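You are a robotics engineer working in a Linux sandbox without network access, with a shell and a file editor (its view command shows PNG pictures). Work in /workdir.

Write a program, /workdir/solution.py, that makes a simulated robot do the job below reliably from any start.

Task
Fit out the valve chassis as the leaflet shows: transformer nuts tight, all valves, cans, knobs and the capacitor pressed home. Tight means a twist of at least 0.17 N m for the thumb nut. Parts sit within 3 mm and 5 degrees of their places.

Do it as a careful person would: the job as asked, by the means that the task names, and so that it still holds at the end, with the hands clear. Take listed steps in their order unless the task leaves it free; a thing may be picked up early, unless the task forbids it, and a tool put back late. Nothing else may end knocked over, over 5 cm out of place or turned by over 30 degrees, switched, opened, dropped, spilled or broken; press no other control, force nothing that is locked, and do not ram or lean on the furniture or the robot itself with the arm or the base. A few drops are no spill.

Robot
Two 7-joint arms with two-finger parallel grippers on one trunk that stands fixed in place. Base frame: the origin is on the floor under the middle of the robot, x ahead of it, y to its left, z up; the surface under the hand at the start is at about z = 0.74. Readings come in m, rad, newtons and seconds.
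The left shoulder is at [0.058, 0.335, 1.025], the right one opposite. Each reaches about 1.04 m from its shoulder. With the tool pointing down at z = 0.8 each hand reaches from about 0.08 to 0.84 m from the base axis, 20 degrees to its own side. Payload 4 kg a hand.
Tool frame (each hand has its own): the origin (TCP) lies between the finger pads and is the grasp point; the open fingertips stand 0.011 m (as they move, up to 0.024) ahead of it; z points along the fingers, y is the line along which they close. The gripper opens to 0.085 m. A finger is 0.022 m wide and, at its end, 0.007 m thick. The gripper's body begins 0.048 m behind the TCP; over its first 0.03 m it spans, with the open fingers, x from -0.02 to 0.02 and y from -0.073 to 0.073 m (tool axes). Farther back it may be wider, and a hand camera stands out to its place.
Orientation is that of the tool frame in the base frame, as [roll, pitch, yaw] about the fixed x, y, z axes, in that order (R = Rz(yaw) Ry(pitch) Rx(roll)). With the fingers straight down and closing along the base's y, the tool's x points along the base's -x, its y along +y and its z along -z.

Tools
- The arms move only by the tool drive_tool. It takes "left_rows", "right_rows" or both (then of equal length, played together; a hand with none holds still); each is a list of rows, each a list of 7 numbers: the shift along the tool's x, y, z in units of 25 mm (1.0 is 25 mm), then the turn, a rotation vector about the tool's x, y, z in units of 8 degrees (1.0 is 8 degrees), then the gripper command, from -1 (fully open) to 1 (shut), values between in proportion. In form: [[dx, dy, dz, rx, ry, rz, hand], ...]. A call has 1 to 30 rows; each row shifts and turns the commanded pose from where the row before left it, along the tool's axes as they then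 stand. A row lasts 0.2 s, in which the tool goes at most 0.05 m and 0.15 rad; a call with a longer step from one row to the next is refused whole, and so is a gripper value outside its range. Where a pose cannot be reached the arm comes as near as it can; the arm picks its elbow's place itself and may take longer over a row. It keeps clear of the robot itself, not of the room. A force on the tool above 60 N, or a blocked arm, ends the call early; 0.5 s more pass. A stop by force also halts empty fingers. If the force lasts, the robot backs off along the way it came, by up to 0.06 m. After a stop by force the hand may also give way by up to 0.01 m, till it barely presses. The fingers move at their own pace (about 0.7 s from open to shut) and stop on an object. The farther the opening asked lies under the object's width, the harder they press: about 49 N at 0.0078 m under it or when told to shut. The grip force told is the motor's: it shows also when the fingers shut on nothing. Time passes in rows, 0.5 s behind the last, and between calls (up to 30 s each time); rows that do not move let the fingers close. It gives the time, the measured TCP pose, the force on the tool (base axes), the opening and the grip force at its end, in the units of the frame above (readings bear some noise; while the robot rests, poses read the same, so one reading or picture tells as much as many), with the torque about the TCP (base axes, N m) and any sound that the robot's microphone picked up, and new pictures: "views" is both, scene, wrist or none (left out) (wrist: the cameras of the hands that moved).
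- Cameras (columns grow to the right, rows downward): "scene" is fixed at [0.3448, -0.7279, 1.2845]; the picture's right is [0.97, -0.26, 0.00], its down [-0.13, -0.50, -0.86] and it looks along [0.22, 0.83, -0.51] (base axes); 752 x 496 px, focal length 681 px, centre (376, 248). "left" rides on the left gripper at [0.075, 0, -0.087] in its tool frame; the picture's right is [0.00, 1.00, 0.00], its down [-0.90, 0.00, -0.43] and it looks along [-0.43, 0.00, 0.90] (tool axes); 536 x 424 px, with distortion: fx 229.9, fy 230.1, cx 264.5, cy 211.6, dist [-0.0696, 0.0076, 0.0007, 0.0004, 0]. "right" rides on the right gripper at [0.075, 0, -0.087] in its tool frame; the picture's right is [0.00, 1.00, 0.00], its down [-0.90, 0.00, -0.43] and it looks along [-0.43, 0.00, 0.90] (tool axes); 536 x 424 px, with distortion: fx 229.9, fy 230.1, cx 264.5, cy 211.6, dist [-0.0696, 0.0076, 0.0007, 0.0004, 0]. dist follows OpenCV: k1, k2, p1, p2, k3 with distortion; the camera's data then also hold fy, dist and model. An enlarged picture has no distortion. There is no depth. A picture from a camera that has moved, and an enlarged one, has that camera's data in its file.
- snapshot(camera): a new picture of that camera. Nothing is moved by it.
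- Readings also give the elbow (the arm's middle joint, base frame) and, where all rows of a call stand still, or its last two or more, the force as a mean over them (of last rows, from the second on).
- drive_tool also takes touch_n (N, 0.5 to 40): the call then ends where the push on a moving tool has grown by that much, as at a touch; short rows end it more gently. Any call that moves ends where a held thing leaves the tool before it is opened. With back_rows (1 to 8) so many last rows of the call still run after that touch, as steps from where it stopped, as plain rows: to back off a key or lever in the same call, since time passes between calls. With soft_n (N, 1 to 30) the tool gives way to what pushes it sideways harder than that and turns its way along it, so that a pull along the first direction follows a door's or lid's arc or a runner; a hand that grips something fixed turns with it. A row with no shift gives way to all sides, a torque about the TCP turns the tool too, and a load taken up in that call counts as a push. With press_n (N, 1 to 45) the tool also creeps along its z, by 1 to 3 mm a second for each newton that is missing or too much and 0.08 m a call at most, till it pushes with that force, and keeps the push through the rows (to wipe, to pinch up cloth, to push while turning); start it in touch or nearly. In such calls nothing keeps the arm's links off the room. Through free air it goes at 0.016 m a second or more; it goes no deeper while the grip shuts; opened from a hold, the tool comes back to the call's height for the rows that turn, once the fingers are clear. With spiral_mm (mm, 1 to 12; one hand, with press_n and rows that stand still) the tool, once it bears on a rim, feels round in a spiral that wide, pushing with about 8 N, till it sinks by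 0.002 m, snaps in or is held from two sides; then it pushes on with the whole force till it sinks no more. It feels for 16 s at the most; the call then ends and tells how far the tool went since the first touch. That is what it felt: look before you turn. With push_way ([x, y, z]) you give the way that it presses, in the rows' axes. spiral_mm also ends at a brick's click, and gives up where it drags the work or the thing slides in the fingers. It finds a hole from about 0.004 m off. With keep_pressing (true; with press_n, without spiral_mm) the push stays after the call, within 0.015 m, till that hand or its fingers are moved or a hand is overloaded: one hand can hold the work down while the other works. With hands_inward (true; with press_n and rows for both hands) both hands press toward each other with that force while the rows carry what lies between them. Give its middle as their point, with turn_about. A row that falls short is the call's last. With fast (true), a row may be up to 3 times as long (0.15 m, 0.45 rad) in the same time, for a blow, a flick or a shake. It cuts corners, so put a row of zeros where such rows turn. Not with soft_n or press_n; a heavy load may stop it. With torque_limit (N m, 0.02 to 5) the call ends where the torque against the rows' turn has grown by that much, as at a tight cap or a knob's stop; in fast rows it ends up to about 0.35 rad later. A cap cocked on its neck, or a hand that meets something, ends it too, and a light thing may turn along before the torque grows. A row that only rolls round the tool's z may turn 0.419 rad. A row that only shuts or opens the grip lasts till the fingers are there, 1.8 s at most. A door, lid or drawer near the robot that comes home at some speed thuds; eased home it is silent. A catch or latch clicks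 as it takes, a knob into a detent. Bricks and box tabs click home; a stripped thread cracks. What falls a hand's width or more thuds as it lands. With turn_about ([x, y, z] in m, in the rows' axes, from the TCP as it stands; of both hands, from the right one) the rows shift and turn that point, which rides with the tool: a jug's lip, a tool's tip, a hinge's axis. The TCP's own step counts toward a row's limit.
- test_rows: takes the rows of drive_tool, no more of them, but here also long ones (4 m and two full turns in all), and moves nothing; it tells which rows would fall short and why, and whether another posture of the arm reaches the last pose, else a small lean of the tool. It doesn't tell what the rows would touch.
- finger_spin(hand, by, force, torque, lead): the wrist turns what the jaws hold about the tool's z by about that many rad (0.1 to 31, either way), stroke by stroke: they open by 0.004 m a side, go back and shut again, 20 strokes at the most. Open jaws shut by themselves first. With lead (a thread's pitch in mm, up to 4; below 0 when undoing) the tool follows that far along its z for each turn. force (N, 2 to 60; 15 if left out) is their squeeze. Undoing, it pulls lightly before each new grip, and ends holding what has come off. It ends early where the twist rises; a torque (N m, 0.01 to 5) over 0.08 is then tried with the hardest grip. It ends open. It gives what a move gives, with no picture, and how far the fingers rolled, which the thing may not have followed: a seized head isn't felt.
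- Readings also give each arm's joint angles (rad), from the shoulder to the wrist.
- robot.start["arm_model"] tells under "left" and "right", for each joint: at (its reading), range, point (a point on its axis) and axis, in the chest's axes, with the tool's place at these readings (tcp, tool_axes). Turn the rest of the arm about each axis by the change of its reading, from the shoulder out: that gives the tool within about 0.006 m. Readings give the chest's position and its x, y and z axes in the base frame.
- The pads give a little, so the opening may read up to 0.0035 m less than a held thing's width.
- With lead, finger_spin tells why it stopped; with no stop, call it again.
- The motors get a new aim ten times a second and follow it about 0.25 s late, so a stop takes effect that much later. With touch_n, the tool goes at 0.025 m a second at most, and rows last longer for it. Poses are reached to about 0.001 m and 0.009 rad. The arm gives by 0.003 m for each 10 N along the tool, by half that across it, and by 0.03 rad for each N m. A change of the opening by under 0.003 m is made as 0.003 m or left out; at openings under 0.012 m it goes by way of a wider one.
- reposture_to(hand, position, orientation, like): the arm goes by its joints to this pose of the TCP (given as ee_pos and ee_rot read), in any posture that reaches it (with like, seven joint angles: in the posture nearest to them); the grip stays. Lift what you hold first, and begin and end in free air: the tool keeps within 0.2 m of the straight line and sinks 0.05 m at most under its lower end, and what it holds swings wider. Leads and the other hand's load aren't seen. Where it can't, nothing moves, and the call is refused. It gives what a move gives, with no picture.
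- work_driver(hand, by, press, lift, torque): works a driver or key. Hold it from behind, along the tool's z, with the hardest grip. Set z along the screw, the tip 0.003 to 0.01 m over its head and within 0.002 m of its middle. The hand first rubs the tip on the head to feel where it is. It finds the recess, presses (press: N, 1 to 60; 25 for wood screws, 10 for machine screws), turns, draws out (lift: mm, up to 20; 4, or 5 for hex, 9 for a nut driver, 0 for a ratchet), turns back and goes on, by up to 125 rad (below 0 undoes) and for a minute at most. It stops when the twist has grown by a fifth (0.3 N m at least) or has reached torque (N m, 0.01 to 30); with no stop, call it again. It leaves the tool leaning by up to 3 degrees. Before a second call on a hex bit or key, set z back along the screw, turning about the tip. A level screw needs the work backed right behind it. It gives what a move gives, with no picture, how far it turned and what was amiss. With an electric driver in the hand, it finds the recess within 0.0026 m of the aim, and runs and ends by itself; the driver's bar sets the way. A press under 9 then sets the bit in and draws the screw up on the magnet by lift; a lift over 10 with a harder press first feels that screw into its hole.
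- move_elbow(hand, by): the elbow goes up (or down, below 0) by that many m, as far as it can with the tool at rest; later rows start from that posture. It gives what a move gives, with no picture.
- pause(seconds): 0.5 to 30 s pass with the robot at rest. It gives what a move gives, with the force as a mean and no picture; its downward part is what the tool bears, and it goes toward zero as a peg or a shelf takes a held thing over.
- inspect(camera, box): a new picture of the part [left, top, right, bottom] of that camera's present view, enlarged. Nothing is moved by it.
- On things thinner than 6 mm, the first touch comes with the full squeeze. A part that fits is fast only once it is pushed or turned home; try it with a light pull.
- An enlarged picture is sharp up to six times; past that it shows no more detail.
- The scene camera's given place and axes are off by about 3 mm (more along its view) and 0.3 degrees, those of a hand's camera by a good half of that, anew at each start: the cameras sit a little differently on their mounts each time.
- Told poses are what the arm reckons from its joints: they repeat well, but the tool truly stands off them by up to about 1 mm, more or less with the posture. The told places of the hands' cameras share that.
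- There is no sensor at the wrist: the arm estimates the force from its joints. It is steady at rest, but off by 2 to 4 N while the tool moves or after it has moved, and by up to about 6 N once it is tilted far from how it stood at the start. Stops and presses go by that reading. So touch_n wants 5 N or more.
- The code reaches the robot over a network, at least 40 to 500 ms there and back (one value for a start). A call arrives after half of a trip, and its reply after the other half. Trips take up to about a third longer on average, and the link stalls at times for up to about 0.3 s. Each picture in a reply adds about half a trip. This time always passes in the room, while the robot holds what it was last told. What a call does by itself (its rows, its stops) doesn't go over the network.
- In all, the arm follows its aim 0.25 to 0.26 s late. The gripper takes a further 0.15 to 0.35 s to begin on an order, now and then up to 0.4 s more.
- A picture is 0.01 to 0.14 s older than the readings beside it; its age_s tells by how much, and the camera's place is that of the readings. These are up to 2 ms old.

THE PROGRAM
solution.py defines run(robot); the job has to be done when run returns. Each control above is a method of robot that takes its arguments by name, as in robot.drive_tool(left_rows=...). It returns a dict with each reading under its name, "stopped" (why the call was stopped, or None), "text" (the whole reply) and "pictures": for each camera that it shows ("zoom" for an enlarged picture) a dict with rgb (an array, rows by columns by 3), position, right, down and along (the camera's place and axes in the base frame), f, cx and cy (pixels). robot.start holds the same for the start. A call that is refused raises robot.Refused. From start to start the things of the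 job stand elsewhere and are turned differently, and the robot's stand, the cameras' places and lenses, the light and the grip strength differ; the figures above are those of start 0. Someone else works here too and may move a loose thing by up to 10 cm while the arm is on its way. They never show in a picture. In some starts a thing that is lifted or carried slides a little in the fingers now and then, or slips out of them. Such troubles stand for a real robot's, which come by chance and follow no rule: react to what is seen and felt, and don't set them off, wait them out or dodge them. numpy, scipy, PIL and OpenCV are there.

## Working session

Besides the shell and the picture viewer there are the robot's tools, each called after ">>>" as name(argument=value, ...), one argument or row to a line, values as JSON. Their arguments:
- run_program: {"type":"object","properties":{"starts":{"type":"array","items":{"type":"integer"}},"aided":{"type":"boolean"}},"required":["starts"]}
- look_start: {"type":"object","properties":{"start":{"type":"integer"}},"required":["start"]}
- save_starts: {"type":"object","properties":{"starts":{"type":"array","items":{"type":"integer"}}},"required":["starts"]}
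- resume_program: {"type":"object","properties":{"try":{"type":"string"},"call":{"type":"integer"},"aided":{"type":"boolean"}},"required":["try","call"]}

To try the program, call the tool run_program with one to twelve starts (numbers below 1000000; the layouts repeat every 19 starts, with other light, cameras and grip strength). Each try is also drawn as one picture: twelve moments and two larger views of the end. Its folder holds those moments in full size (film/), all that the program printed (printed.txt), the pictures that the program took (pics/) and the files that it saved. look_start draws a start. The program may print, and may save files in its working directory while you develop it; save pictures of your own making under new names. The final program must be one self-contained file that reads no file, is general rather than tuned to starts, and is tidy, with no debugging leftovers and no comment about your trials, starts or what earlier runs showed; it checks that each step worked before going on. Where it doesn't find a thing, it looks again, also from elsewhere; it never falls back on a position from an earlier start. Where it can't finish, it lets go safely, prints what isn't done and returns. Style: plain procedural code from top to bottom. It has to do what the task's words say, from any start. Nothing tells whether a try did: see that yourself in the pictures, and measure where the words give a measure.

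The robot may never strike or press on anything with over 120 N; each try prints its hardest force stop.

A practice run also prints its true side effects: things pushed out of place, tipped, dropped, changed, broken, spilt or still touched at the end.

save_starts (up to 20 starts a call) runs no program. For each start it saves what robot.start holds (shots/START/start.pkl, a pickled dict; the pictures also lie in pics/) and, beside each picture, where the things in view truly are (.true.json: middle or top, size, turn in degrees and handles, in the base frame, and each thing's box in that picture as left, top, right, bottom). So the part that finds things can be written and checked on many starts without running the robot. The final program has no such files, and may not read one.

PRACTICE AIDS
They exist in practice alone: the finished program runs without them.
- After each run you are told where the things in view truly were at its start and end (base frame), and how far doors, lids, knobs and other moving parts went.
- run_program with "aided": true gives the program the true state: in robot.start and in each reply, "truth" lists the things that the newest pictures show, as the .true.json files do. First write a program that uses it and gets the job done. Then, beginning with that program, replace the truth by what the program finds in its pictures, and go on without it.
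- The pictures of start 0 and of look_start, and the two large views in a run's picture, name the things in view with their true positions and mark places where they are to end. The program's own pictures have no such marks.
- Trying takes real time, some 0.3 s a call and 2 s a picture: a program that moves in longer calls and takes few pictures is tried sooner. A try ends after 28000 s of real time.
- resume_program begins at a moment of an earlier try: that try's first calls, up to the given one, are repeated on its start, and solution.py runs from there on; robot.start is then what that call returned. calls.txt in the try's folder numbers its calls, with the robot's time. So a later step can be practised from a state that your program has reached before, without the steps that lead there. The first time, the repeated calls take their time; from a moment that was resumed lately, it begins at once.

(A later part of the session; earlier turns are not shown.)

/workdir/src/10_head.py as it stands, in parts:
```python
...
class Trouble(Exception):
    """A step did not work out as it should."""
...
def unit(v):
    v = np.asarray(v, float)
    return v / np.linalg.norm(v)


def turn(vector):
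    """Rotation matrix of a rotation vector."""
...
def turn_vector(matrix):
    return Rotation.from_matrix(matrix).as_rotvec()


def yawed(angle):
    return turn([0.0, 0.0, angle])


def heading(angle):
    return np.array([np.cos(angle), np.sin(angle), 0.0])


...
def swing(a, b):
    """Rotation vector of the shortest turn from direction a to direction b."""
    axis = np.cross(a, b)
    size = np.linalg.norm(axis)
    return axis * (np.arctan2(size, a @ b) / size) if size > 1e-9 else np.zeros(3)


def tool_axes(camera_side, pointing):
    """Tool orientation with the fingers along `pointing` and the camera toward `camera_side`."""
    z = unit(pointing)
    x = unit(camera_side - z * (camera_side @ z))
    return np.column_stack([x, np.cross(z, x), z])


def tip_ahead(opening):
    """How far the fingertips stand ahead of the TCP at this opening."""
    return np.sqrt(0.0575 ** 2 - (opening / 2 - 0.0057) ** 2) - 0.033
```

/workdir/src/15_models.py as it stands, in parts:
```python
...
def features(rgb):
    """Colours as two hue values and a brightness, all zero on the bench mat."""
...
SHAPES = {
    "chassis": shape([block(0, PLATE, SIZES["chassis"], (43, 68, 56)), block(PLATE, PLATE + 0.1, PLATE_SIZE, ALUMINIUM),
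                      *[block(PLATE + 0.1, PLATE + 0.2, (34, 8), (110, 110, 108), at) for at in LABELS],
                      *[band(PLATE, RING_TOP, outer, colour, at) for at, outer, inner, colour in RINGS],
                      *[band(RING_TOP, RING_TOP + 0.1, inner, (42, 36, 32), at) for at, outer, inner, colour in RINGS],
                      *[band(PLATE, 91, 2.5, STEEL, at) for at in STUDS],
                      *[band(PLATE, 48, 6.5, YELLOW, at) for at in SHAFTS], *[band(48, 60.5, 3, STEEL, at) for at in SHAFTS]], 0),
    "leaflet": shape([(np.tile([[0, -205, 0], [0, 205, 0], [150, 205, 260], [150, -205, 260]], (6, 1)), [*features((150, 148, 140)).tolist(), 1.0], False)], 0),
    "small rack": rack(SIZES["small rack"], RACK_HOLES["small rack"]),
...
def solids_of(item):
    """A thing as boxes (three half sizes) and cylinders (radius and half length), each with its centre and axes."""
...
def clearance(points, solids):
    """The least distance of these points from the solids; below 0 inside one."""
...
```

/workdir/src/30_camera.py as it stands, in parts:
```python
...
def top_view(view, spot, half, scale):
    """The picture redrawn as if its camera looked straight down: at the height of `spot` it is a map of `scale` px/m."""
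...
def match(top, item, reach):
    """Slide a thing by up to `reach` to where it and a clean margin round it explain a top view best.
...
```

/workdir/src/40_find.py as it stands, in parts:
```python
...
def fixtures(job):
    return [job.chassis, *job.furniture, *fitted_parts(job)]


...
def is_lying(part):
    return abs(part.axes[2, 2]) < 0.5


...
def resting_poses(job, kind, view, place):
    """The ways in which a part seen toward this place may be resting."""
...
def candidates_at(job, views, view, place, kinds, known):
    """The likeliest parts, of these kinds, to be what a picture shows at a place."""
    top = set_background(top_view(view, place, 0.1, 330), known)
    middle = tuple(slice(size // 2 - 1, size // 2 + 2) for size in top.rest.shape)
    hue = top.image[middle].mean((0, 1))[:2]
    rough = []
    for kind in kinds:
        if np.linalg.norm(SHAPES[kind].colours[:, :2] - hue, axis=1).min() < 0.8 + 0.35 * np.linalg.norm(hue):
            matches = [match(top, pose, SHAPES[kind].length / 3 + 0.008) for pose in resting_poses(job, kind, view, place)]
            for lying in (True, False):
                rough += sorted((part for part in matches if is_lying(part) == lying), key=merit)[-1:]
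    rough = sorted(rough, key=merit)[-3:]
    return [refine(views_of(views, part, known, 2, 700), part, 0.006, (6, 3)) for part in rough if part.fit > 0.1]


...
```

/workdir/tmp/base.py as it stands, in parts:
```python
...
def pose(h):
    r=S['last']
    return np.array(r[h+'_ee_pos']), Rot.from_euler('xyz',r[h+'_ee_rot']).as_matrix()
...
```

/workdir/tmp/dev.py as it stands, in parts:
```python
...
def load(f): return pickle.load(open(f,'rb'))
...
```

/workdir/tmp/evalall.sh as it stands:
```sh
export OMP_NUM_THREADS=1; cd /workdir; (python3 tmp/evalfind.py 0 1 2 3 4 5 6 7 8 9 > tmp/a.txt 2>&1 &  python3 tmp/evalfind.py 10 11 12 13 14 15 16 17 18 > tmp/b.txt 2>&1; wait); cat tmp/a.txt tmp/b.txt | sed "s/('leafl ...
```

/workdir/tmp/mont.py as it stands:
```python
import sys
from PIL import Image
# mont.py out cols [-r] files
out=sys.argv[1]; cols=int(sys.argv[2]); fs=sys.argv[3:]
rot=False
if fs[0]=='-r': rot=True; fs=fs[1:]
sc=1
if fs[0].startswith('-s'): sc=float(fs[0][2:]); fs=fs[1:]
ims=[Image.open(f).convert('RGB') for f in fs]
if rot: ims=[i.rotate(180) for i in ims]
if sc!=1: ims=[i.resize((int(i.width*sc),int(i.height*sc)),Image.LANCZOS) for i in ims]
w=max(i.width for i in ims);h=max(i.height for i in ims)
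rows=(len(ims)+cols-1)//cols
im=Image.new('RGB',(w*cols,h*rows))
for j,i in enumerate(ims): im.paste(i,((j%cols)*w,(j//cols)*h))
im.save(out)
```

View /workdir/tmp/m.png

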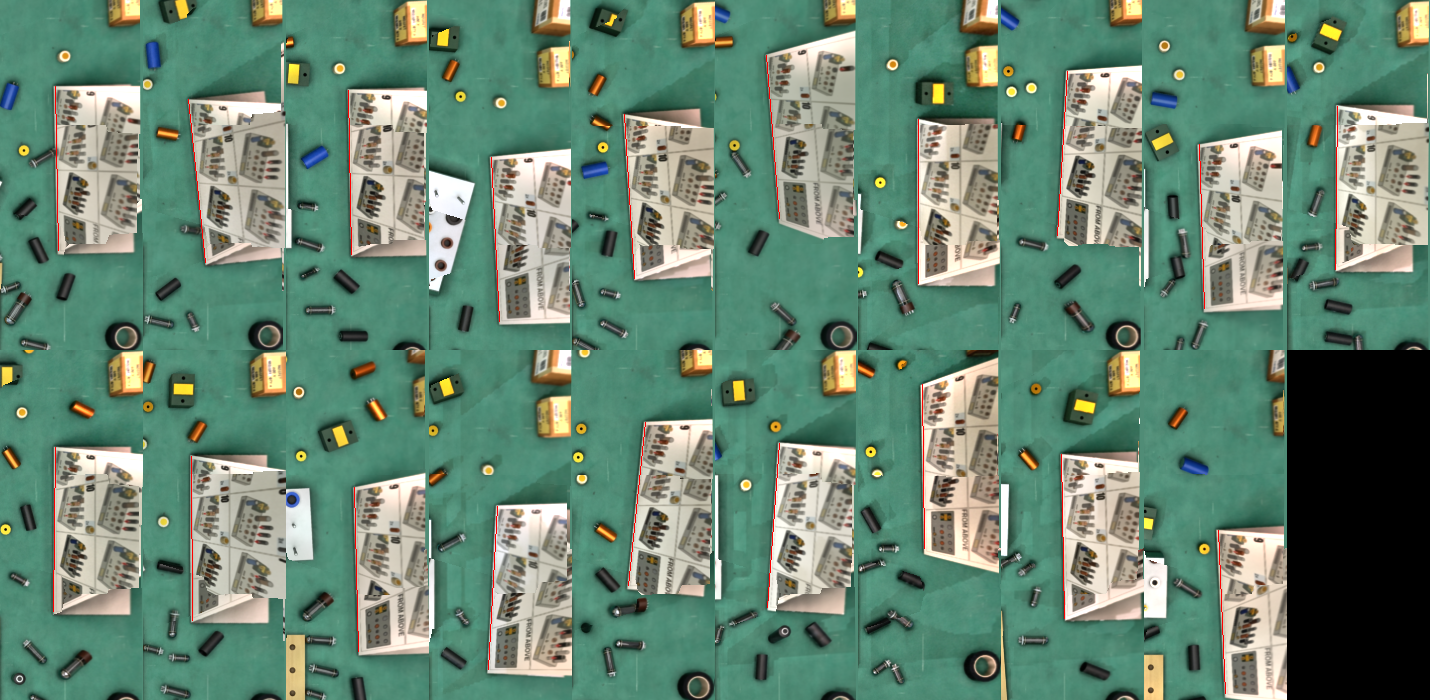

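```bash
cd /workdir && python3 - <<'E'
p='/workdir/src/40_find.py';s=open(p).read()
a=s.index("    middle = tuple(slice(size // 2");b=s.index("    rough = sorted(rough, key=merit)[-3:]")
s=s[:a]+'''    rough = []
    for kind in kinds:
        matches = [match(top, pose, SHAPES[kind].length / 3 + 0.01) for pose in resting_poses(job, kind, view, place)]
        for lying in (True, False):
            rough += sorted((part for part in matches if is_lying(part) == lying), key=merit)[-1:]
'''+s[b:]
s=s.replace("top_view(view, place, 0.1, 330)","top_view(view, place, 0.11, 300)")
open(p,'w').write(s)
p='/workdir/src/15_models.py';s=open(p).read()
s=s.replace("np.tile([[0, -205, 0], [0, 205, 0], [150, 205, 260], [150, -205, 260]], (6, 1)), [*features((150, 148, 140))","np.array([[x, y, z] for x, z in [(0, 0), (150, 260), (200, 0)] * 4 for y in (-205, 205)]), [*features((175, 172, 165))")
open(p,'w').write(s)
E
bash tmp/evalall.sh > tmp/c.txt &
cd /workdir && cat > src/20_arm.py <<'E'

# ---------------------------------------------------------------- arms

def pose_of(job, hand):
    return np.array(job.now[hand + "_ee_pos"]), Rotation.from_euler("xyz", job.now[hand + "_ee_rot"]).as_matrix()


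def apart(a, b):
    """The distance and the angle between two poses."""
    return np.linalg.norm(a[0] - b[0]), np.arccos(np.clip((np.trace(a[1].T @ b[1]) - 1) / 2, -1, 1))


def shifted(pose, by):
    return pose[0] + by, pose[1]


def backed_off(pose, distance):
    return shifted(pose, -distance * pose[1][:, 2])


def posture(hand, pose):
    """Stretch, wrist bend and wrist roll of an arm at a pose, with its elbow uppermost."""
    reach = pose[0] - WRIST_BACK * pose[1][:, 2] - SHOULDER[hand]
    stretch = np.linalg.norm(reach)
    line, span = reach / stretch, min(max(stretch, 0.12), UPPER_ARM + FOREARM - 1e-4)
    along = (UPPER_ARM ** 2 - FOREARM ** 2 + span ** 2) / (2 * span)
    elbow = along * line + np.sqrt(UPPER_ARM ** 2 - along ** 2) * unit(UP - line * line[2])
    forearm = unit(reach - elbow) @ pose[1]
    return stretch, np.arctan2(np.hypot(forearm[0], forearm[1]), forearm[2]), np.arctan2(-forearm[1], forearm[0])


def strain(hand, *poses):
    """0 for easy poses, growing toward the arm's limits; above 1 they are not to be used."""
    return max(max(0.0, (stretch - 0.68) / (MAX_STRETCH - 0.68), (0.34 - stretch) / 0.06, (bend - 1.7) / 0.25,
                   (0.7 - bend) / 0.35, (abs(roll) - 2.4) / 0.45) for stretch, bend, roll in (posture(hand, pose) for pose in poses))


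def within_reach(hand, pose):
    """The pose, drawn in toward the shoulder if the arm would be overstretched."""
    reach = pose[0] - WRIST_BACK * pose[1][:, 2] - SHOULDER[hand]
    share = min(1.0, np.sqrt(MAX_STRETCH ** 2 - reach[2] ** 2) / np.linalg.norm(reach[:2]))
    return shifted(pose, (share - 1) * reach * [1, 1, 0])


@cache
def gripper_points(opening):
    """Points all over the hand at this opening, in the tool frame."""
    gap, tip = 500 * opening, 1000 * tip_ahead(opening)
    boxes = [(-11, 11, gap, gap + 7, tip - 6.5, tip, 6), (-11, 11, gap, gap + 13, tip - 37, tip - 6.5, 7),
             (-15, 15, gap, gap + 28, tip - 46, tip - 39, 10), (-18, 18, gap + 10, 0.7 * gap + 40, -37, -37, 12),
             (-20, 20, 0, 0.4 * gap + 53, -52, -52, 14), (-20, 20, 0, 73, -75, -75, 14), (-55, 100, 0, 18, -83, -83, 18),
             (-55, 100, 0, 38, -120, -100, 26), (-45, 80, 0, 48, -170, -140, 32), (-45, 45, 0, 45, -330, -220, 55)]
    points = np.vstack([np.stack(np.meshgrid(*[np.linspace(low, high, int(np.ceil((high - low) / box[6])) + 1)
                                               for low, high in np.reshape(box[:6], (3, 2))]), -1).reshape(-1, 3) for box in boxes])
    return np.vstack([points, points * [1, -1, 1]]) / 1000


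def hand_points(pose, opening, hold=None):
    """Points all over the hand, and over what it holds, in the base frame."""
    points = gripper_points(round(opening, 3))
    if hold:
        points = np.vstack([points, hold.centre + SHAPES[hold.kind].points.reshape(-1, 3)[::3] @ hold.axes.T])
    return pose[0] + points @ pose[1].T


def obstacles(job, without=None):
    """The solids of all that is known to stand on or round the bench."""
    surroundings = [(np.array([0.6, job.wall + 0.5, 1.0]), np.eye(3), np.array([1.0, 0.5, 1.0])),
                    (np.array([FAR_EDGE + 0.5, 0.0, TABLE]), np.eye(3), np.array([0.5, 1.0, 0.08]))]
    return surroundings + [solid for item in fixtures(job) + job.loose if item is not without for solid in solids_of(item)]


def room_at(solids, poses, opening, hold=None):
    """The least gap between a hand at these poses and the solids or the bench."""
    points = np.vstack([hand_points(pose, opening, hold) for pose in poses])
    return min(clearance(points, solids), points[:, 2].min() - TABLE)


def line_to(start, goal, step=0.045):
    """Poses, a row apart, along a straight line."""
    distance, angle = apart(start, goal)
    spin = turn_vector(goal[1] @ start[1].T)
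    count = int(np.ceil(max(distance / step, angle / 0.13, 1)))
    return [(start[0] + (goal[0] - start[0]) * share, turn(spin * share) @ start[1]) for share in np.arange(1, count + 1) / count]


def arc_to(hand, start, goal, roll):
    """Poses, a row apart, with the wrist going straight and rolling, from `roll` on, the way round that it can."""
    lean = swing(start[1][:, 2], goal[1][:, 2])
    twist = turn_vector((turn(lean) @ start[1]).T @ goal[1])[2]
    wrist, last_wrist = backed_off(start, WRIST_BACK)[0], backed_off(goal, WRIST_BACK)[0]

    def at(share):
        axes = turn(lean * share) @ start[1] @ yawed(twist * share)
        return wrist + (last_wrist - wrist) * share + WRIST_BACK * axes[:, 2], axes

    rolls = np.unwrap([roll] + [posture(hand, at(share))[2] for share in np.linspace(0, 1, 9)])
    twist -= 2 * np.pi * np.round(rolls[-1] / (2 * np.pi))
    fine = [at(share) for share in np.linspace(0, 1, 21)]
    count = int(np.ceil(max(1, *(20 * max(np.divide(apart(a, b), (0.047, 0.14))) for a, b in zip(fine, fine[1:])))))
    return [at(share) for share in np.arange(1, count + 1) / count]


def route(job, hand, goal):
    """The lowest way to a pose that keeps the hand and its load clear of everything."""
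    start, solids, hold = job.aim[hand], obstacles(job), job.hold[hand]
    opening = max(job.now[hand + "_width"], job.opening[hand])
    roll = SIDE[hand] * job.now[hand + "_joint angles"][6]
    lowest, highest = sorted((start[0][2], goal[0][2]))
    ways = []
    for back in (0.0, 0.08, 0.16):
        for height in (lowest, *(highest + np.array([0, 0.025, 0.05, 0.08, 0.12]))):
            above = [pose if height <= pose[0][2] and not back else
                     within_reach(hand, shifted(pose, [-back * (pose[0][0] > 0.6), 0, max(height - pose[0][2], 0)])) for pose in (start, goal)]
            across = arc_to(hand, *above, roll)
            path = (line_to(start, above[0]) if above[0] is not start else []) + across + (line_to(above[1], goal) if above[1] is not goal else [])
            checked = [pose for a, b in zip([above[0]] + across, across) for pose in line_to(a, b, 0.024)]
            ways.append((room_at(solids, [above[0]] + checked, opening, hold), path))
            if ways[-1][0] > 0.013:
                return path
    return max(ways, key=lambda way: way[0])[1]


def rows_along(start, poses, opening):
    grip = float(np.clip(1 - 2 * opening / FULL_OPEN, -1, 1))
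    rows = []
    for (position, axes), (next_position, next_axes) in zip([start] + poses, poses):
        shift, spin = (next_position - position) @ axes / 0.025, turn_vector(axes.T @ next_axes) / np.radians(8)
        rows.append([*shift.tolist(), *spin.tolist(), grip])
    return rows


def padded(paths):
    count = max(len(poses) for poses in paths.values())
    return {hand: poses + poses[-1:] * (count - len(poses)) for hand, poses in paths.items()}


def drive(job, paths, **options):
    """Run one hand, or both together, through lists of poses. Tells why they stopped early, if they did."""
    paths = padded(paths)
    rows = {hand + "_rows": rows_along(job.aim[hand], poses, job.opening[hand]) for hand, poses in paths.items()}
    for first in range(0, max(map(len, rows.values())), 30):
        job.now = job.robot.drive_tool(**{name: each[first:first + 30] for name, each in rows.items()}, views="none", **options)
        if job.now["stopped"]:
            break
    for hand, poses in paths.items():
        measured = pose_of(job, hand)
        distance, angle = apart(poses[-1], measured)
        trust = 1.0 if job.now["stopped"] or "press_n" in options or distance > 0.0025 or angle > 0.02 else 0.3
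        job.aim[hand] = (poses[-1][0] + trust * (measured[0] - poses[-1][0]),
                         turn(trust * turn_vector(measured[1] @ poses[-1][1].T)) @ poses[-1][1])
    for hand in paths:
        if job.hold[hand] and not is_gripping(job, hand):
            lost, job.hold[hand] = job.hold[hand], None
            raise Trouble(f"the {lost.kind} slipped out of the fingers")
    return job.now["stopped"]


def is_gripping(job, hand):
    return job.now[hand + "_width"] > 0.008 and "left the tool" not in (job.now["stopped"] or "") + "" * (hand in HANDS)


def glide(job, hand, goal, **options):
    """A short straight move; in small steps where it is to end at a touch."""
    return drive(job, {hand: line_to(job.aim[hand], goal, 0.005 if "touch_n" in options else 0.045)}, **options)


def would_meet(job, paths):
    """Whether the two hands come closer on their ways than they are at either end."""
    left, right = ([job.aim[hand]] + poses for hand, poses in padded(paths).items())
    spine = np.array([0.0, 0.08, 0.16, 0.24, 0.31])[:, None]
    gaps = [np.linalg.norm((a[0] - spine * a[1][:, 2])[:, None] - (b[0] - spine * b[1][:, 2]), axis=-1).min() for a, b in zip(left, right)]
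    return min(gaps) < min(0.2, gaps[0] - 0.01, gaps[-1] - 0.01)


def travel(job, goals):
    """Bring hands to their poses through free air: together, or in the order given where they would meet."""
    for _ in range(3):
        paths = {hand: route(job, hand, goal) for hand, goal in goals.items()
                 if np.max(np.divide(apart(job.aim[hand], goal), (0.004, 0.03))) > 1}
        if not paths:
            return
        for group in [{hand: path} for hand, path in paths.items()] if len(paths) == 2 and would_meet(job, paths) else [paths]:
            if drive(job, group):
                raise Trouble("an arm was stopped on its way")
        for hand in paths:
            if job.now[hand + "_elbow"][2] < SHOULDER[hand][2]:
                job.now = job.robot.move_elbow(hand=hand, by=0.4)
    if any(apart(job.aim[hand], goal)[0] > 0.01 for hand, goal in goals.items()):
        raise Trouble("an arm did not get where it should")


def parked(hand):
    return np.array([0.42, 0.47 * SIDE[hand], 0.98]), tool_axes(heading(0), -UP)


def send(job, hand, goal):
    """One hand goes to a pose while the other gets out of its way."""
    travel(job, {OTHER[hand]: parked(OTHER[hand]), hand: goal})


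def set_grip(job, hand, opening):
    job.opening[hand] = opening
    drive(job, {hand: [job.aim[hand]]})
    return job.now[hand + "_width"]


def let_go(job, hand, slack):
    job.hold[hand] = None
    set_grip(job, hand, min(job.now[hand + "_width"] + slack, FULL_OPEN))

E
cat runs/010_start2/printed.txt | grep -i -n "left the tool\|LOST" | cut -c1-420 | head -4; cat runs/011_start21/printed.txt | grep -i -n "left the tool\|LOST" | cut -c1-420 | head -4; for k in 59 97; do cut -c1-330 runs/012_start$k/printed.txt | grep -n "still\|tip zero" | head -12; done; wait; cat tmp/c.txt
```

```text
7:go left t 19.4 p [0.6232 0.2247 0.904 ] err [ 7.2 16.7  4. ] [ 1.6 -2.  -1. ] F [1.8, -1.1, -1.5] w 0.0161 1.7 q [ 0.21  0.74  0.04  1.23 -0.03  1.17 -0.16] stopped in row 5 (left hand): the held thing left the tool; the commanded pose is now the measured one {'heard': 'thud', 'stopped in row 5 (left hand)': 'the held thing left the tool; the commanded pose is now the measured one'}
26:gl left t 116.3 p [0.3889 0.207  0.8987] err [-1.4  0.  -1.3] [-1.6 -3.   2. ] F [-1.0, 0.6, 0.1] w 0.0 43.4 q [ 0.31  0.3  -0.05  2.04  0.02  0.8  -0.38] stopped in row 4 (left hand): the held thing left the tool; the commanded pose is now the measured one {'stopped in row 4 (left hand)': 'the held thing left the tool; the commanded pose is now the measured one'}
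15:small tip zero at 0.789
17:still left t 48.4 real 115 p [0.5891 0.0604 0.8358] F [0.1, 0.2, 1.0] w 0.0184 56.0 stopped in row 3 (left hand): it sank and bears again, or is held from two sides; the commanded pose is now the measured one {'left_mean force': [0.12, 1.32, 9.09], 'the left tool went since the first touch': [-0.0011, 0.0041, -0.0071], 'heard': 
18:still left t 50.0 real 121 p [0.5891 0.0603 0.8358] F [-10.6, 7.2, 33.3] w 0.0184 55.3  {'left_mean force': [-7.51, 5.25, 24.01]}
43:still left t 105.7 real 268 p [0.5331 0.0804 0.8227] F [-7.3, 5.0, 25.7] w 0.0252 52.5  {'left_mean force': [-5.64, 4.02, 20.52]}
44:still left t 107.3 real 274 p [0.5304 0.0799 0.8129] F [-9.5, 3.0, 21.7] w 0.0256 51.4  {'left_mean force': [-8.91, 5.09, 27.08]}
15:small tip zero at 0.789
17:still left t 44.0 real 103 p [0.5875 0.0597 0.8386] F [-6.1, 1.7, 13.5] w 0.0181 63.4  {'left_mean force': [-5.05, 0.88, 10.38], 'heard': 'snap'}
18:still left t 45.5 real 108 p [0.5874 0.0597 0.8386] F [-13.5, 5.5, 33.3] w 0.0181 64.1  {'left_mean force': [-11.7, 4.64, 29.01]}
24:still left t 54.1 real 133 p [0.6003 0.0514 0.8621] F [-2.5, 0.1, 44.1] w 0.0 53.3  {'left_mean force': [-3.49, 1.27, 30.81]}
40:scr tip zero at 0.7949999999999999
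42:still left t 96.0 real 266 p [0.5826 0.0655 0.8472] F [-5.6, 3.5, 21.7] w 0.0357 30.4  {'left_mean force': [-4.29, 2.74, 14.97]}
43:still left t 97.6 real 273 p [0.5846 0.0656 0.8467] F [-5.8, 4.4, 32.2] w 0.0357 30.6  {'left_mean force': [-7.17, 4.73, 30.94]}
49:still left t 107.0 real 302 p [0.5831 0.0609 0.8184] F [-9.9, 5.7, 29.2] w 0.0 53.5  {'left_mean force': [-3.87, 2.28, 10.0]}
59:still left t 132.6 real 385 p [0.5267 0.0794 0.8233] F [-1.3, 0.2, 1.8] w 0.0252 64.1 stopped in row 3 (left hand): it sank and bears again, or is held from two sides; the commanded pose is now the measured one {'left_mean force': [-3.63, 0.51, 9.68], 'the left tool went since the first touch': [-0.0075, -0.0022, -0.0105]}
60:still left t 134.2 real 392 p [0.5232 0.0788 0.8106] F [-12.2, 3.4, 16.3] w 0.0256 63.5  {'left_mean force': [-9.41, 3.39, 18.49]}
Traceback (most recent call last):
  File "/workdir/tmp/evalfind.py", line 2, in <module>
    exec(open(/workdir/tmp/dev.py).read())
    ~~~~^^^^^^^^^^^^^^^^^^^^^^^^^^^^^^^^^^^^
  File "<string>", line 3, in <module>
  File "/workdir/src/20_arm.py", line 45, in <module>
    @cache
     ^^^^^
NameError: name cache is not defined
Traceback (most recent call last):
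  File "/workdir/tmp/evalfind.py", line 2, in <module>
    exec(open(/workdir/tmp/dev.py).read())
    ~~~~^^^^^^^^^^^^^^^^^^^^^^^^^^^^^^^^^^^^
  File "<string>", line 3, in <module>
  File "/workdir/src/20_arm.py", line 45, in <module>
    @cache
     ^^^^^
NameError: name cache is not defined
```

```bash
cd /workdir && for k in 59 97; do sed -n '27,62p' runs/012_start$k/printed.txt | cut -c1-200 | grep -v "^grip\|^go\|^park" | tail -18; done; ls runs/012_start59; python3 tmp/mont.py tmp/m.png 3 runs/012_start{59,97}/{side,scr_held,scr_in}.png 2>&1 | tail -1
```

```text
gl left t 74.8 real 179 p [ 0.4242 -0.068   0.9388] err [  4.2   3.  -10.2] [-14.2  -4.   -1.6] F [1.6, 9.6, 21.5] w 0.0464 21.9  {}
gl right t 78.1 real 188 p [ 0.4201 -0.1574  0.9768] err [ 0.1 -0.8  0.2] [ 4.  -2.1 -0.1] F [-2.5, 4.4, -1.2] w 0.0464 0.1  {}
LOST
gl left t 93.9 real 228 p [0.5482 0.5913 0.7629] err [ 1.2 -0.7 -5.6] [-0.6  0.   0. ] F [-7.2, -1.2, 30.4] w 0.0392 6.3  {}
gl left t 98.1 real 241 p [0.5488 0.5911 0.8772] err [  1.8  -0.9 -22.8] [-1.6  7.   0. ] F [-0.5, 1.1, 0.2] w 0.0256 52.8  {}
gl left t 102.7 real 256 p [0.5327 0.0804 0.8234] err [-0.3  0.4 -9.6] [-3.6  4.  -2. ] F [-5.5, 5.6, 25.5] w 0.0256 53.4  {}
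gl left t 104.0 real 261 p [0.5327 0.0802 0.8228] err [-0.3  0.2 13.8] [-3.6  7.   0. ] F [-0.1, -0.1, 3.0] w 0.0252 52.7  row 3 (left hand): the force on the tool changed by as much as was asked; the
still left t 105.7 real 268 p [0.5331 0.0804 0.8227] F [-7.3, 5.0, 25.7] w 0.0252 52.5  {'left_mean force': [-5.64, 4.02, 20.52]}
still left t 107.3 real 274 p [0.5304 0.0799 0.8129] F [-9.5, 3.0, 21.7] w 0.0256 51.4  {'left_mean force': [-8.91, 5.09, 27.08]}
gl left t 111.5 real 284 p [0.5355 0.08   0.9282] err [  2.5   0.  -11.8] [2. 3. 2.] F [2.1, -0.6, 0.4] w 0.0396 0.0  {}
look right t 122.3 real 306 p [ 0.4951 -0.0827  0.8065] err [ -1.9 -29.    8.1] [-333.9 -316.4  271.6] F [-1.8, 1.9, -1.3] w 0.0852 0.0 stopped in row 7 (right hand): the arm was blocked (upper arm on
gl right t 83.8 real 219 p [ 0.42   -0.1572  0.9767] err [ 0.  -0.6  0.1] [-1.4  2.5 -2.7] F [-2.2, 0.3, -0.4] w 0.0464 0.1  {}
gl left t 93.7 real 256 p [0.5812 0.0662 0.8474] err [ -6.8   6.2 -28.6] [13.5 32.   2.8] F [-2.6, 2.2, 8.3] w 0.0357 30.6  {}
scr tip zero at 0.7949999999999999
gl left t 94.8 real 261 p [0.581  0.0662 0.8475] err [-7.   6.2  7.5] [13.5 30.   3.8] F [-1.6, 1.1, 1.1] w 0.0357 30.1  row 3 (left hand): the force on the tool changed by as much as was asked; the c
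still left t 96.0 real 266 p [0.5826 0.0655 0.8472] F [-5.6, 3.5, 21.7] w 0.0357 30.4  {'left_mean force': [-4.29, 2.74, 14.97]}
still left t 97.6 real 273 p [0.5846 0.0656 0.8467] F [-5.8, 4.4, 32.2] w 0.0357 30.6  {'left_mean force': [-7.17, 4.73, 30.94]}
gl left t 100.9 real 287 p [0.5804 0.0656 0.8691] err [ -4.2   0.  -22.6] [ 9.  24.  -1.2] F [-0.7, 0.4, -0.4] w 0.0483 0.1  {'heard': 'pop'}
gl left t 103.2 real 292 p [0.5849 0.0605 0.8558] err [ -3.1   0.5 -22.7] [13.6 26.   0.8] F [0.0, -0.2, 0.4] w 0.0 51.2  {}
gl left t 104.8 real 296 p [0.5843 0.0607 0.8474] err [ -3.7   0.7 -23.1] [13.6 26.   0.8] F [-0.7, 1.1, -0.1] w 0.0 51.3  {}
still left t 107.0 real 302 p [0.5831 0.0609 0.8184] F [-9.9, 5.7, 29.2] w 0.0 53.5  {'left_mean force': [-3.87, 2.28, 10.0]}
gl left t 107.9 real 305 p [0.5836 0.0611 0.8444] err [  0.5   0.2 -19. ] [-5.  11.   0.1] F [-0.5, 1.1, 0.2] w 0.0 51.0  {}
gl left t 114.7 real 318 p [0.5476 0.5924 0.7626] err [ 0.6  0.4 -5.9] [-3.6  3.  -2. ] F [-9.0, -2.8, 24.2] w 0.0407 5.3  {}
gl left t 118.4 real 328 p [0.5498 0.5923 0.8806] err [  2.8   0.3 -19.4] [-4.6 12.   0. ] F [-0.6, -0.2, 0.1] w 0.0252 63.8  {}
gl left t 122.9 real 343 p [0.5369 0.0811 0.834 ] err [3.9 1.1 1. ] [-12.6  -9.    0.9] F [-7.9, 3.5, 31.9] w 0.0252 63.7  {}
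gl left t 124.1 real 348 p [0.5349 0.0819 0.8342] err [ 1.9  1.9 25.2] [-10.6   2.    2. ] F [-2.0, 0.6, 3.1] w 0.0252 64.3  row 3 (left hand): the force on the tool changed by as much as was asked; t
still left t 132.6 real 385 p [0.5267 0.0794 0.8233] F [-1.3, 0.2, 1.8] w 0.0252 64.1 stopped in row 3 (left hand): it sank and bears again, or is held from two sides; the commanded pose is now the me
still left t 134.2 real 392 p [0.5232 0.0788 0.8106] F [-12.2, 3.4, 16.3] w 0.0256 63.5  {'left_mean force': [-9.41, 3.39, 18.49]}
gl left t 138.5 real 405 p [0.5362 0.0798 0.9337] err [ 3.2 -0.2 -6.3] [0. 0. 0.] F [0.0, 0.4, -1.4] w 0.0397 0.2  {}
calls.txt
film
film.png
pics
printed.txt
scr_giver.pkl
scr_giver.png
scr_taker.pkl
scr_taker.png
side.pkl
side.png
small_giver.pkl
small_giver.png
small_held.pkl
small_held.png
small_in.pkl
small_in.png
small_taker.pkl
small_taker.png
solution.py
FileNotFoundError: [Errno 2] No such file or directory: 'runs/012_start59/scr_held.png'
```

```bash
cd /workdir && python3 - <<'E'
import pickle,numpy as np
from scipy.spatial.transform import Rotation as R
np.set_printoptions(suppress=True,precision=4,linewidth=200)
for i in (0,3,5,8,13,17):
    s=pickle.load(open(f'shots/{i}/start.pkl','rb'));p=s['pictures']['left'];Q=R.from_euler('xyz',s['left_ee_rot']).as_matrix()
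    print(i,s['chest position'],np.array(s['chest axes'])[0],(np.array(p['position'])-s['left_ee_pos'])@Q,np.array(p['along'])@Q,p['f'],p['cx'],p['cy'],p['rgb'].shape,np.array(s['left_ee_pos']),np.array(s['right_ee_pos']))
print(s['arm_model']['left'] if isinstance(s['arm_model']['left'],list) else {k:str(v)[:300] for k,v in s['arm_model']['left'].items()})
E
grep -h "spin" runs/012_start{40,78}/printed.txt | cut -c1-600 | tail -4
```

```text
0 [0.0001, 0.0001, 1.0249] [1. 0. 0.] [ 0.0752  0.0003 -0.0869] [-0.4304 -0.0007  0.9026] 229.9 264.5 211.6 (424, 536, 3) [0.4692 0.2741 1.043 ] [ 0.4307 -0.1603  1.0749]
3 [-0.0002, -0.0001, 1.0248] [1. 0. 0.] [ 0.075   0.0001 -0.0868] [-0.4292 -0.0014  0.9032] 229.9 264.5 211.6 (424, 536, 3) [0.3748 0.0318 1.0335] [ 0.4476 -0.309   1.0406]
5 [-0.0001, -0.0002, 1.0247] [1. 0. 0.] [ 0.0749 -0.0001 -0.0869] [-0.4287  0.0001  0.9035] 229.9 264.5 211.6 (424, 536, 3) [0.4763 0.2624 1.0673] [ 0.4468 -0.1086  1.0564]
8 [0.0001, -0.0001, 1.0249] [1. 0. 0.] [ 0.0749  0.0001 -0.0871] [-0.4298  0.0016  0.903 ] 229.9 264.5 211.6 (424, 536, 3) [0.4911 0.2338 1.0442] [ 0.5394 -0.3193  0.9954]
13 [0.0, -0.0001, 1.0249] [1. 0. 0.] [ 0.0751  0.0001 -0.0871] [-0.4293  0.0017  0.9032] 229.9 264.5 211.6 (424, 536, 3) [0.5309 0.1155 1.0141] [ 0.4934 -0.228   1.0423]
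17 [-0.0, 0.0001, 1.0249] [1. 0. 0.] [ 0.0748 -0.0005 -0.087 ] [-0.4291  0.0009  0.9033] 229.9 264.5 211.6 (424, 536, 3) [0.4733 0.2677 1.0639] [ 0.4954 -0.222   1.0158]
{'at': '[-0.22724, 0.30561, -0.5147, 1.47917, 0.14992, 1.39679, 2.84541]', 'range': '[[-3.05433, 3.05433], [-2.19911, 2.19911], [-3.05433, 3.05433], [0.03491, 2.53073], [-3.05433, 3.05433], [-2.04204, 2.04204], [-3.05433, 3.05433]]', 'point': '[[0.06, 0.33, -0.1284], [0.0588, 0.3352, 0.0], [0.119, 0.3557, 0.2006], [0.179, 0.3639, 0.4022], [0.3738, 0.2984, 0.367], [0.4736, 0.268, 0.3486], [0.4735, 0.2677, 0.1811]]', 'axis': '[[0.0, 0.0, -1.0], [-0.2253, 0.9743, 0.0], [0.2931, 0.0678, 0.9537], [0.2613, 0.9538, -0.1481], [0.9426, -0.2852, -0.1735], [0.2894, 0.9572, -0.001], [-0.0007, -0.0009, -1.0]]', 'slides': '[False, False, False, False, False, False, False]', 'tcp': '[0.4734, 0.2676, 0.0391]', 'tool_axes': '[[-1.0, -0.0025, 0.0007], [-0.0025, 1.0, -0.0009], [-0.0007, -0.0009, -1.0]]'}
spin left t 156.0 real 471 p [0.5898 0.2082 0.8475] F [-1.3, 0.5, 1.2] w 0.0371 0.1  {'left_mean force': [-1.2, 0.51, 0.43], 'fingers rolled': 14.259, 'strokes': 8}
spin left t 227.2 real 869 p [0.5903 0.2082 0.8472] F [-0.9, 1.6, 1.0] w 0.0367 0.1  {'left_mean force': [-0.82, 1.64, 1.12], 'fingers rolled': 11.205, 'strokes': 8}
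spin left t 250.9 real 988 p [0.5897 0.2085 0.8474] F [-0.4, -0.5, 1.5] w 0.0347 0.0 the twist at the wrist rose to the torque asked for {'left_mean force': [-0.24, -0.63, 1.54], 'fingers rolled': 1.239, 'strokes': 3}
```

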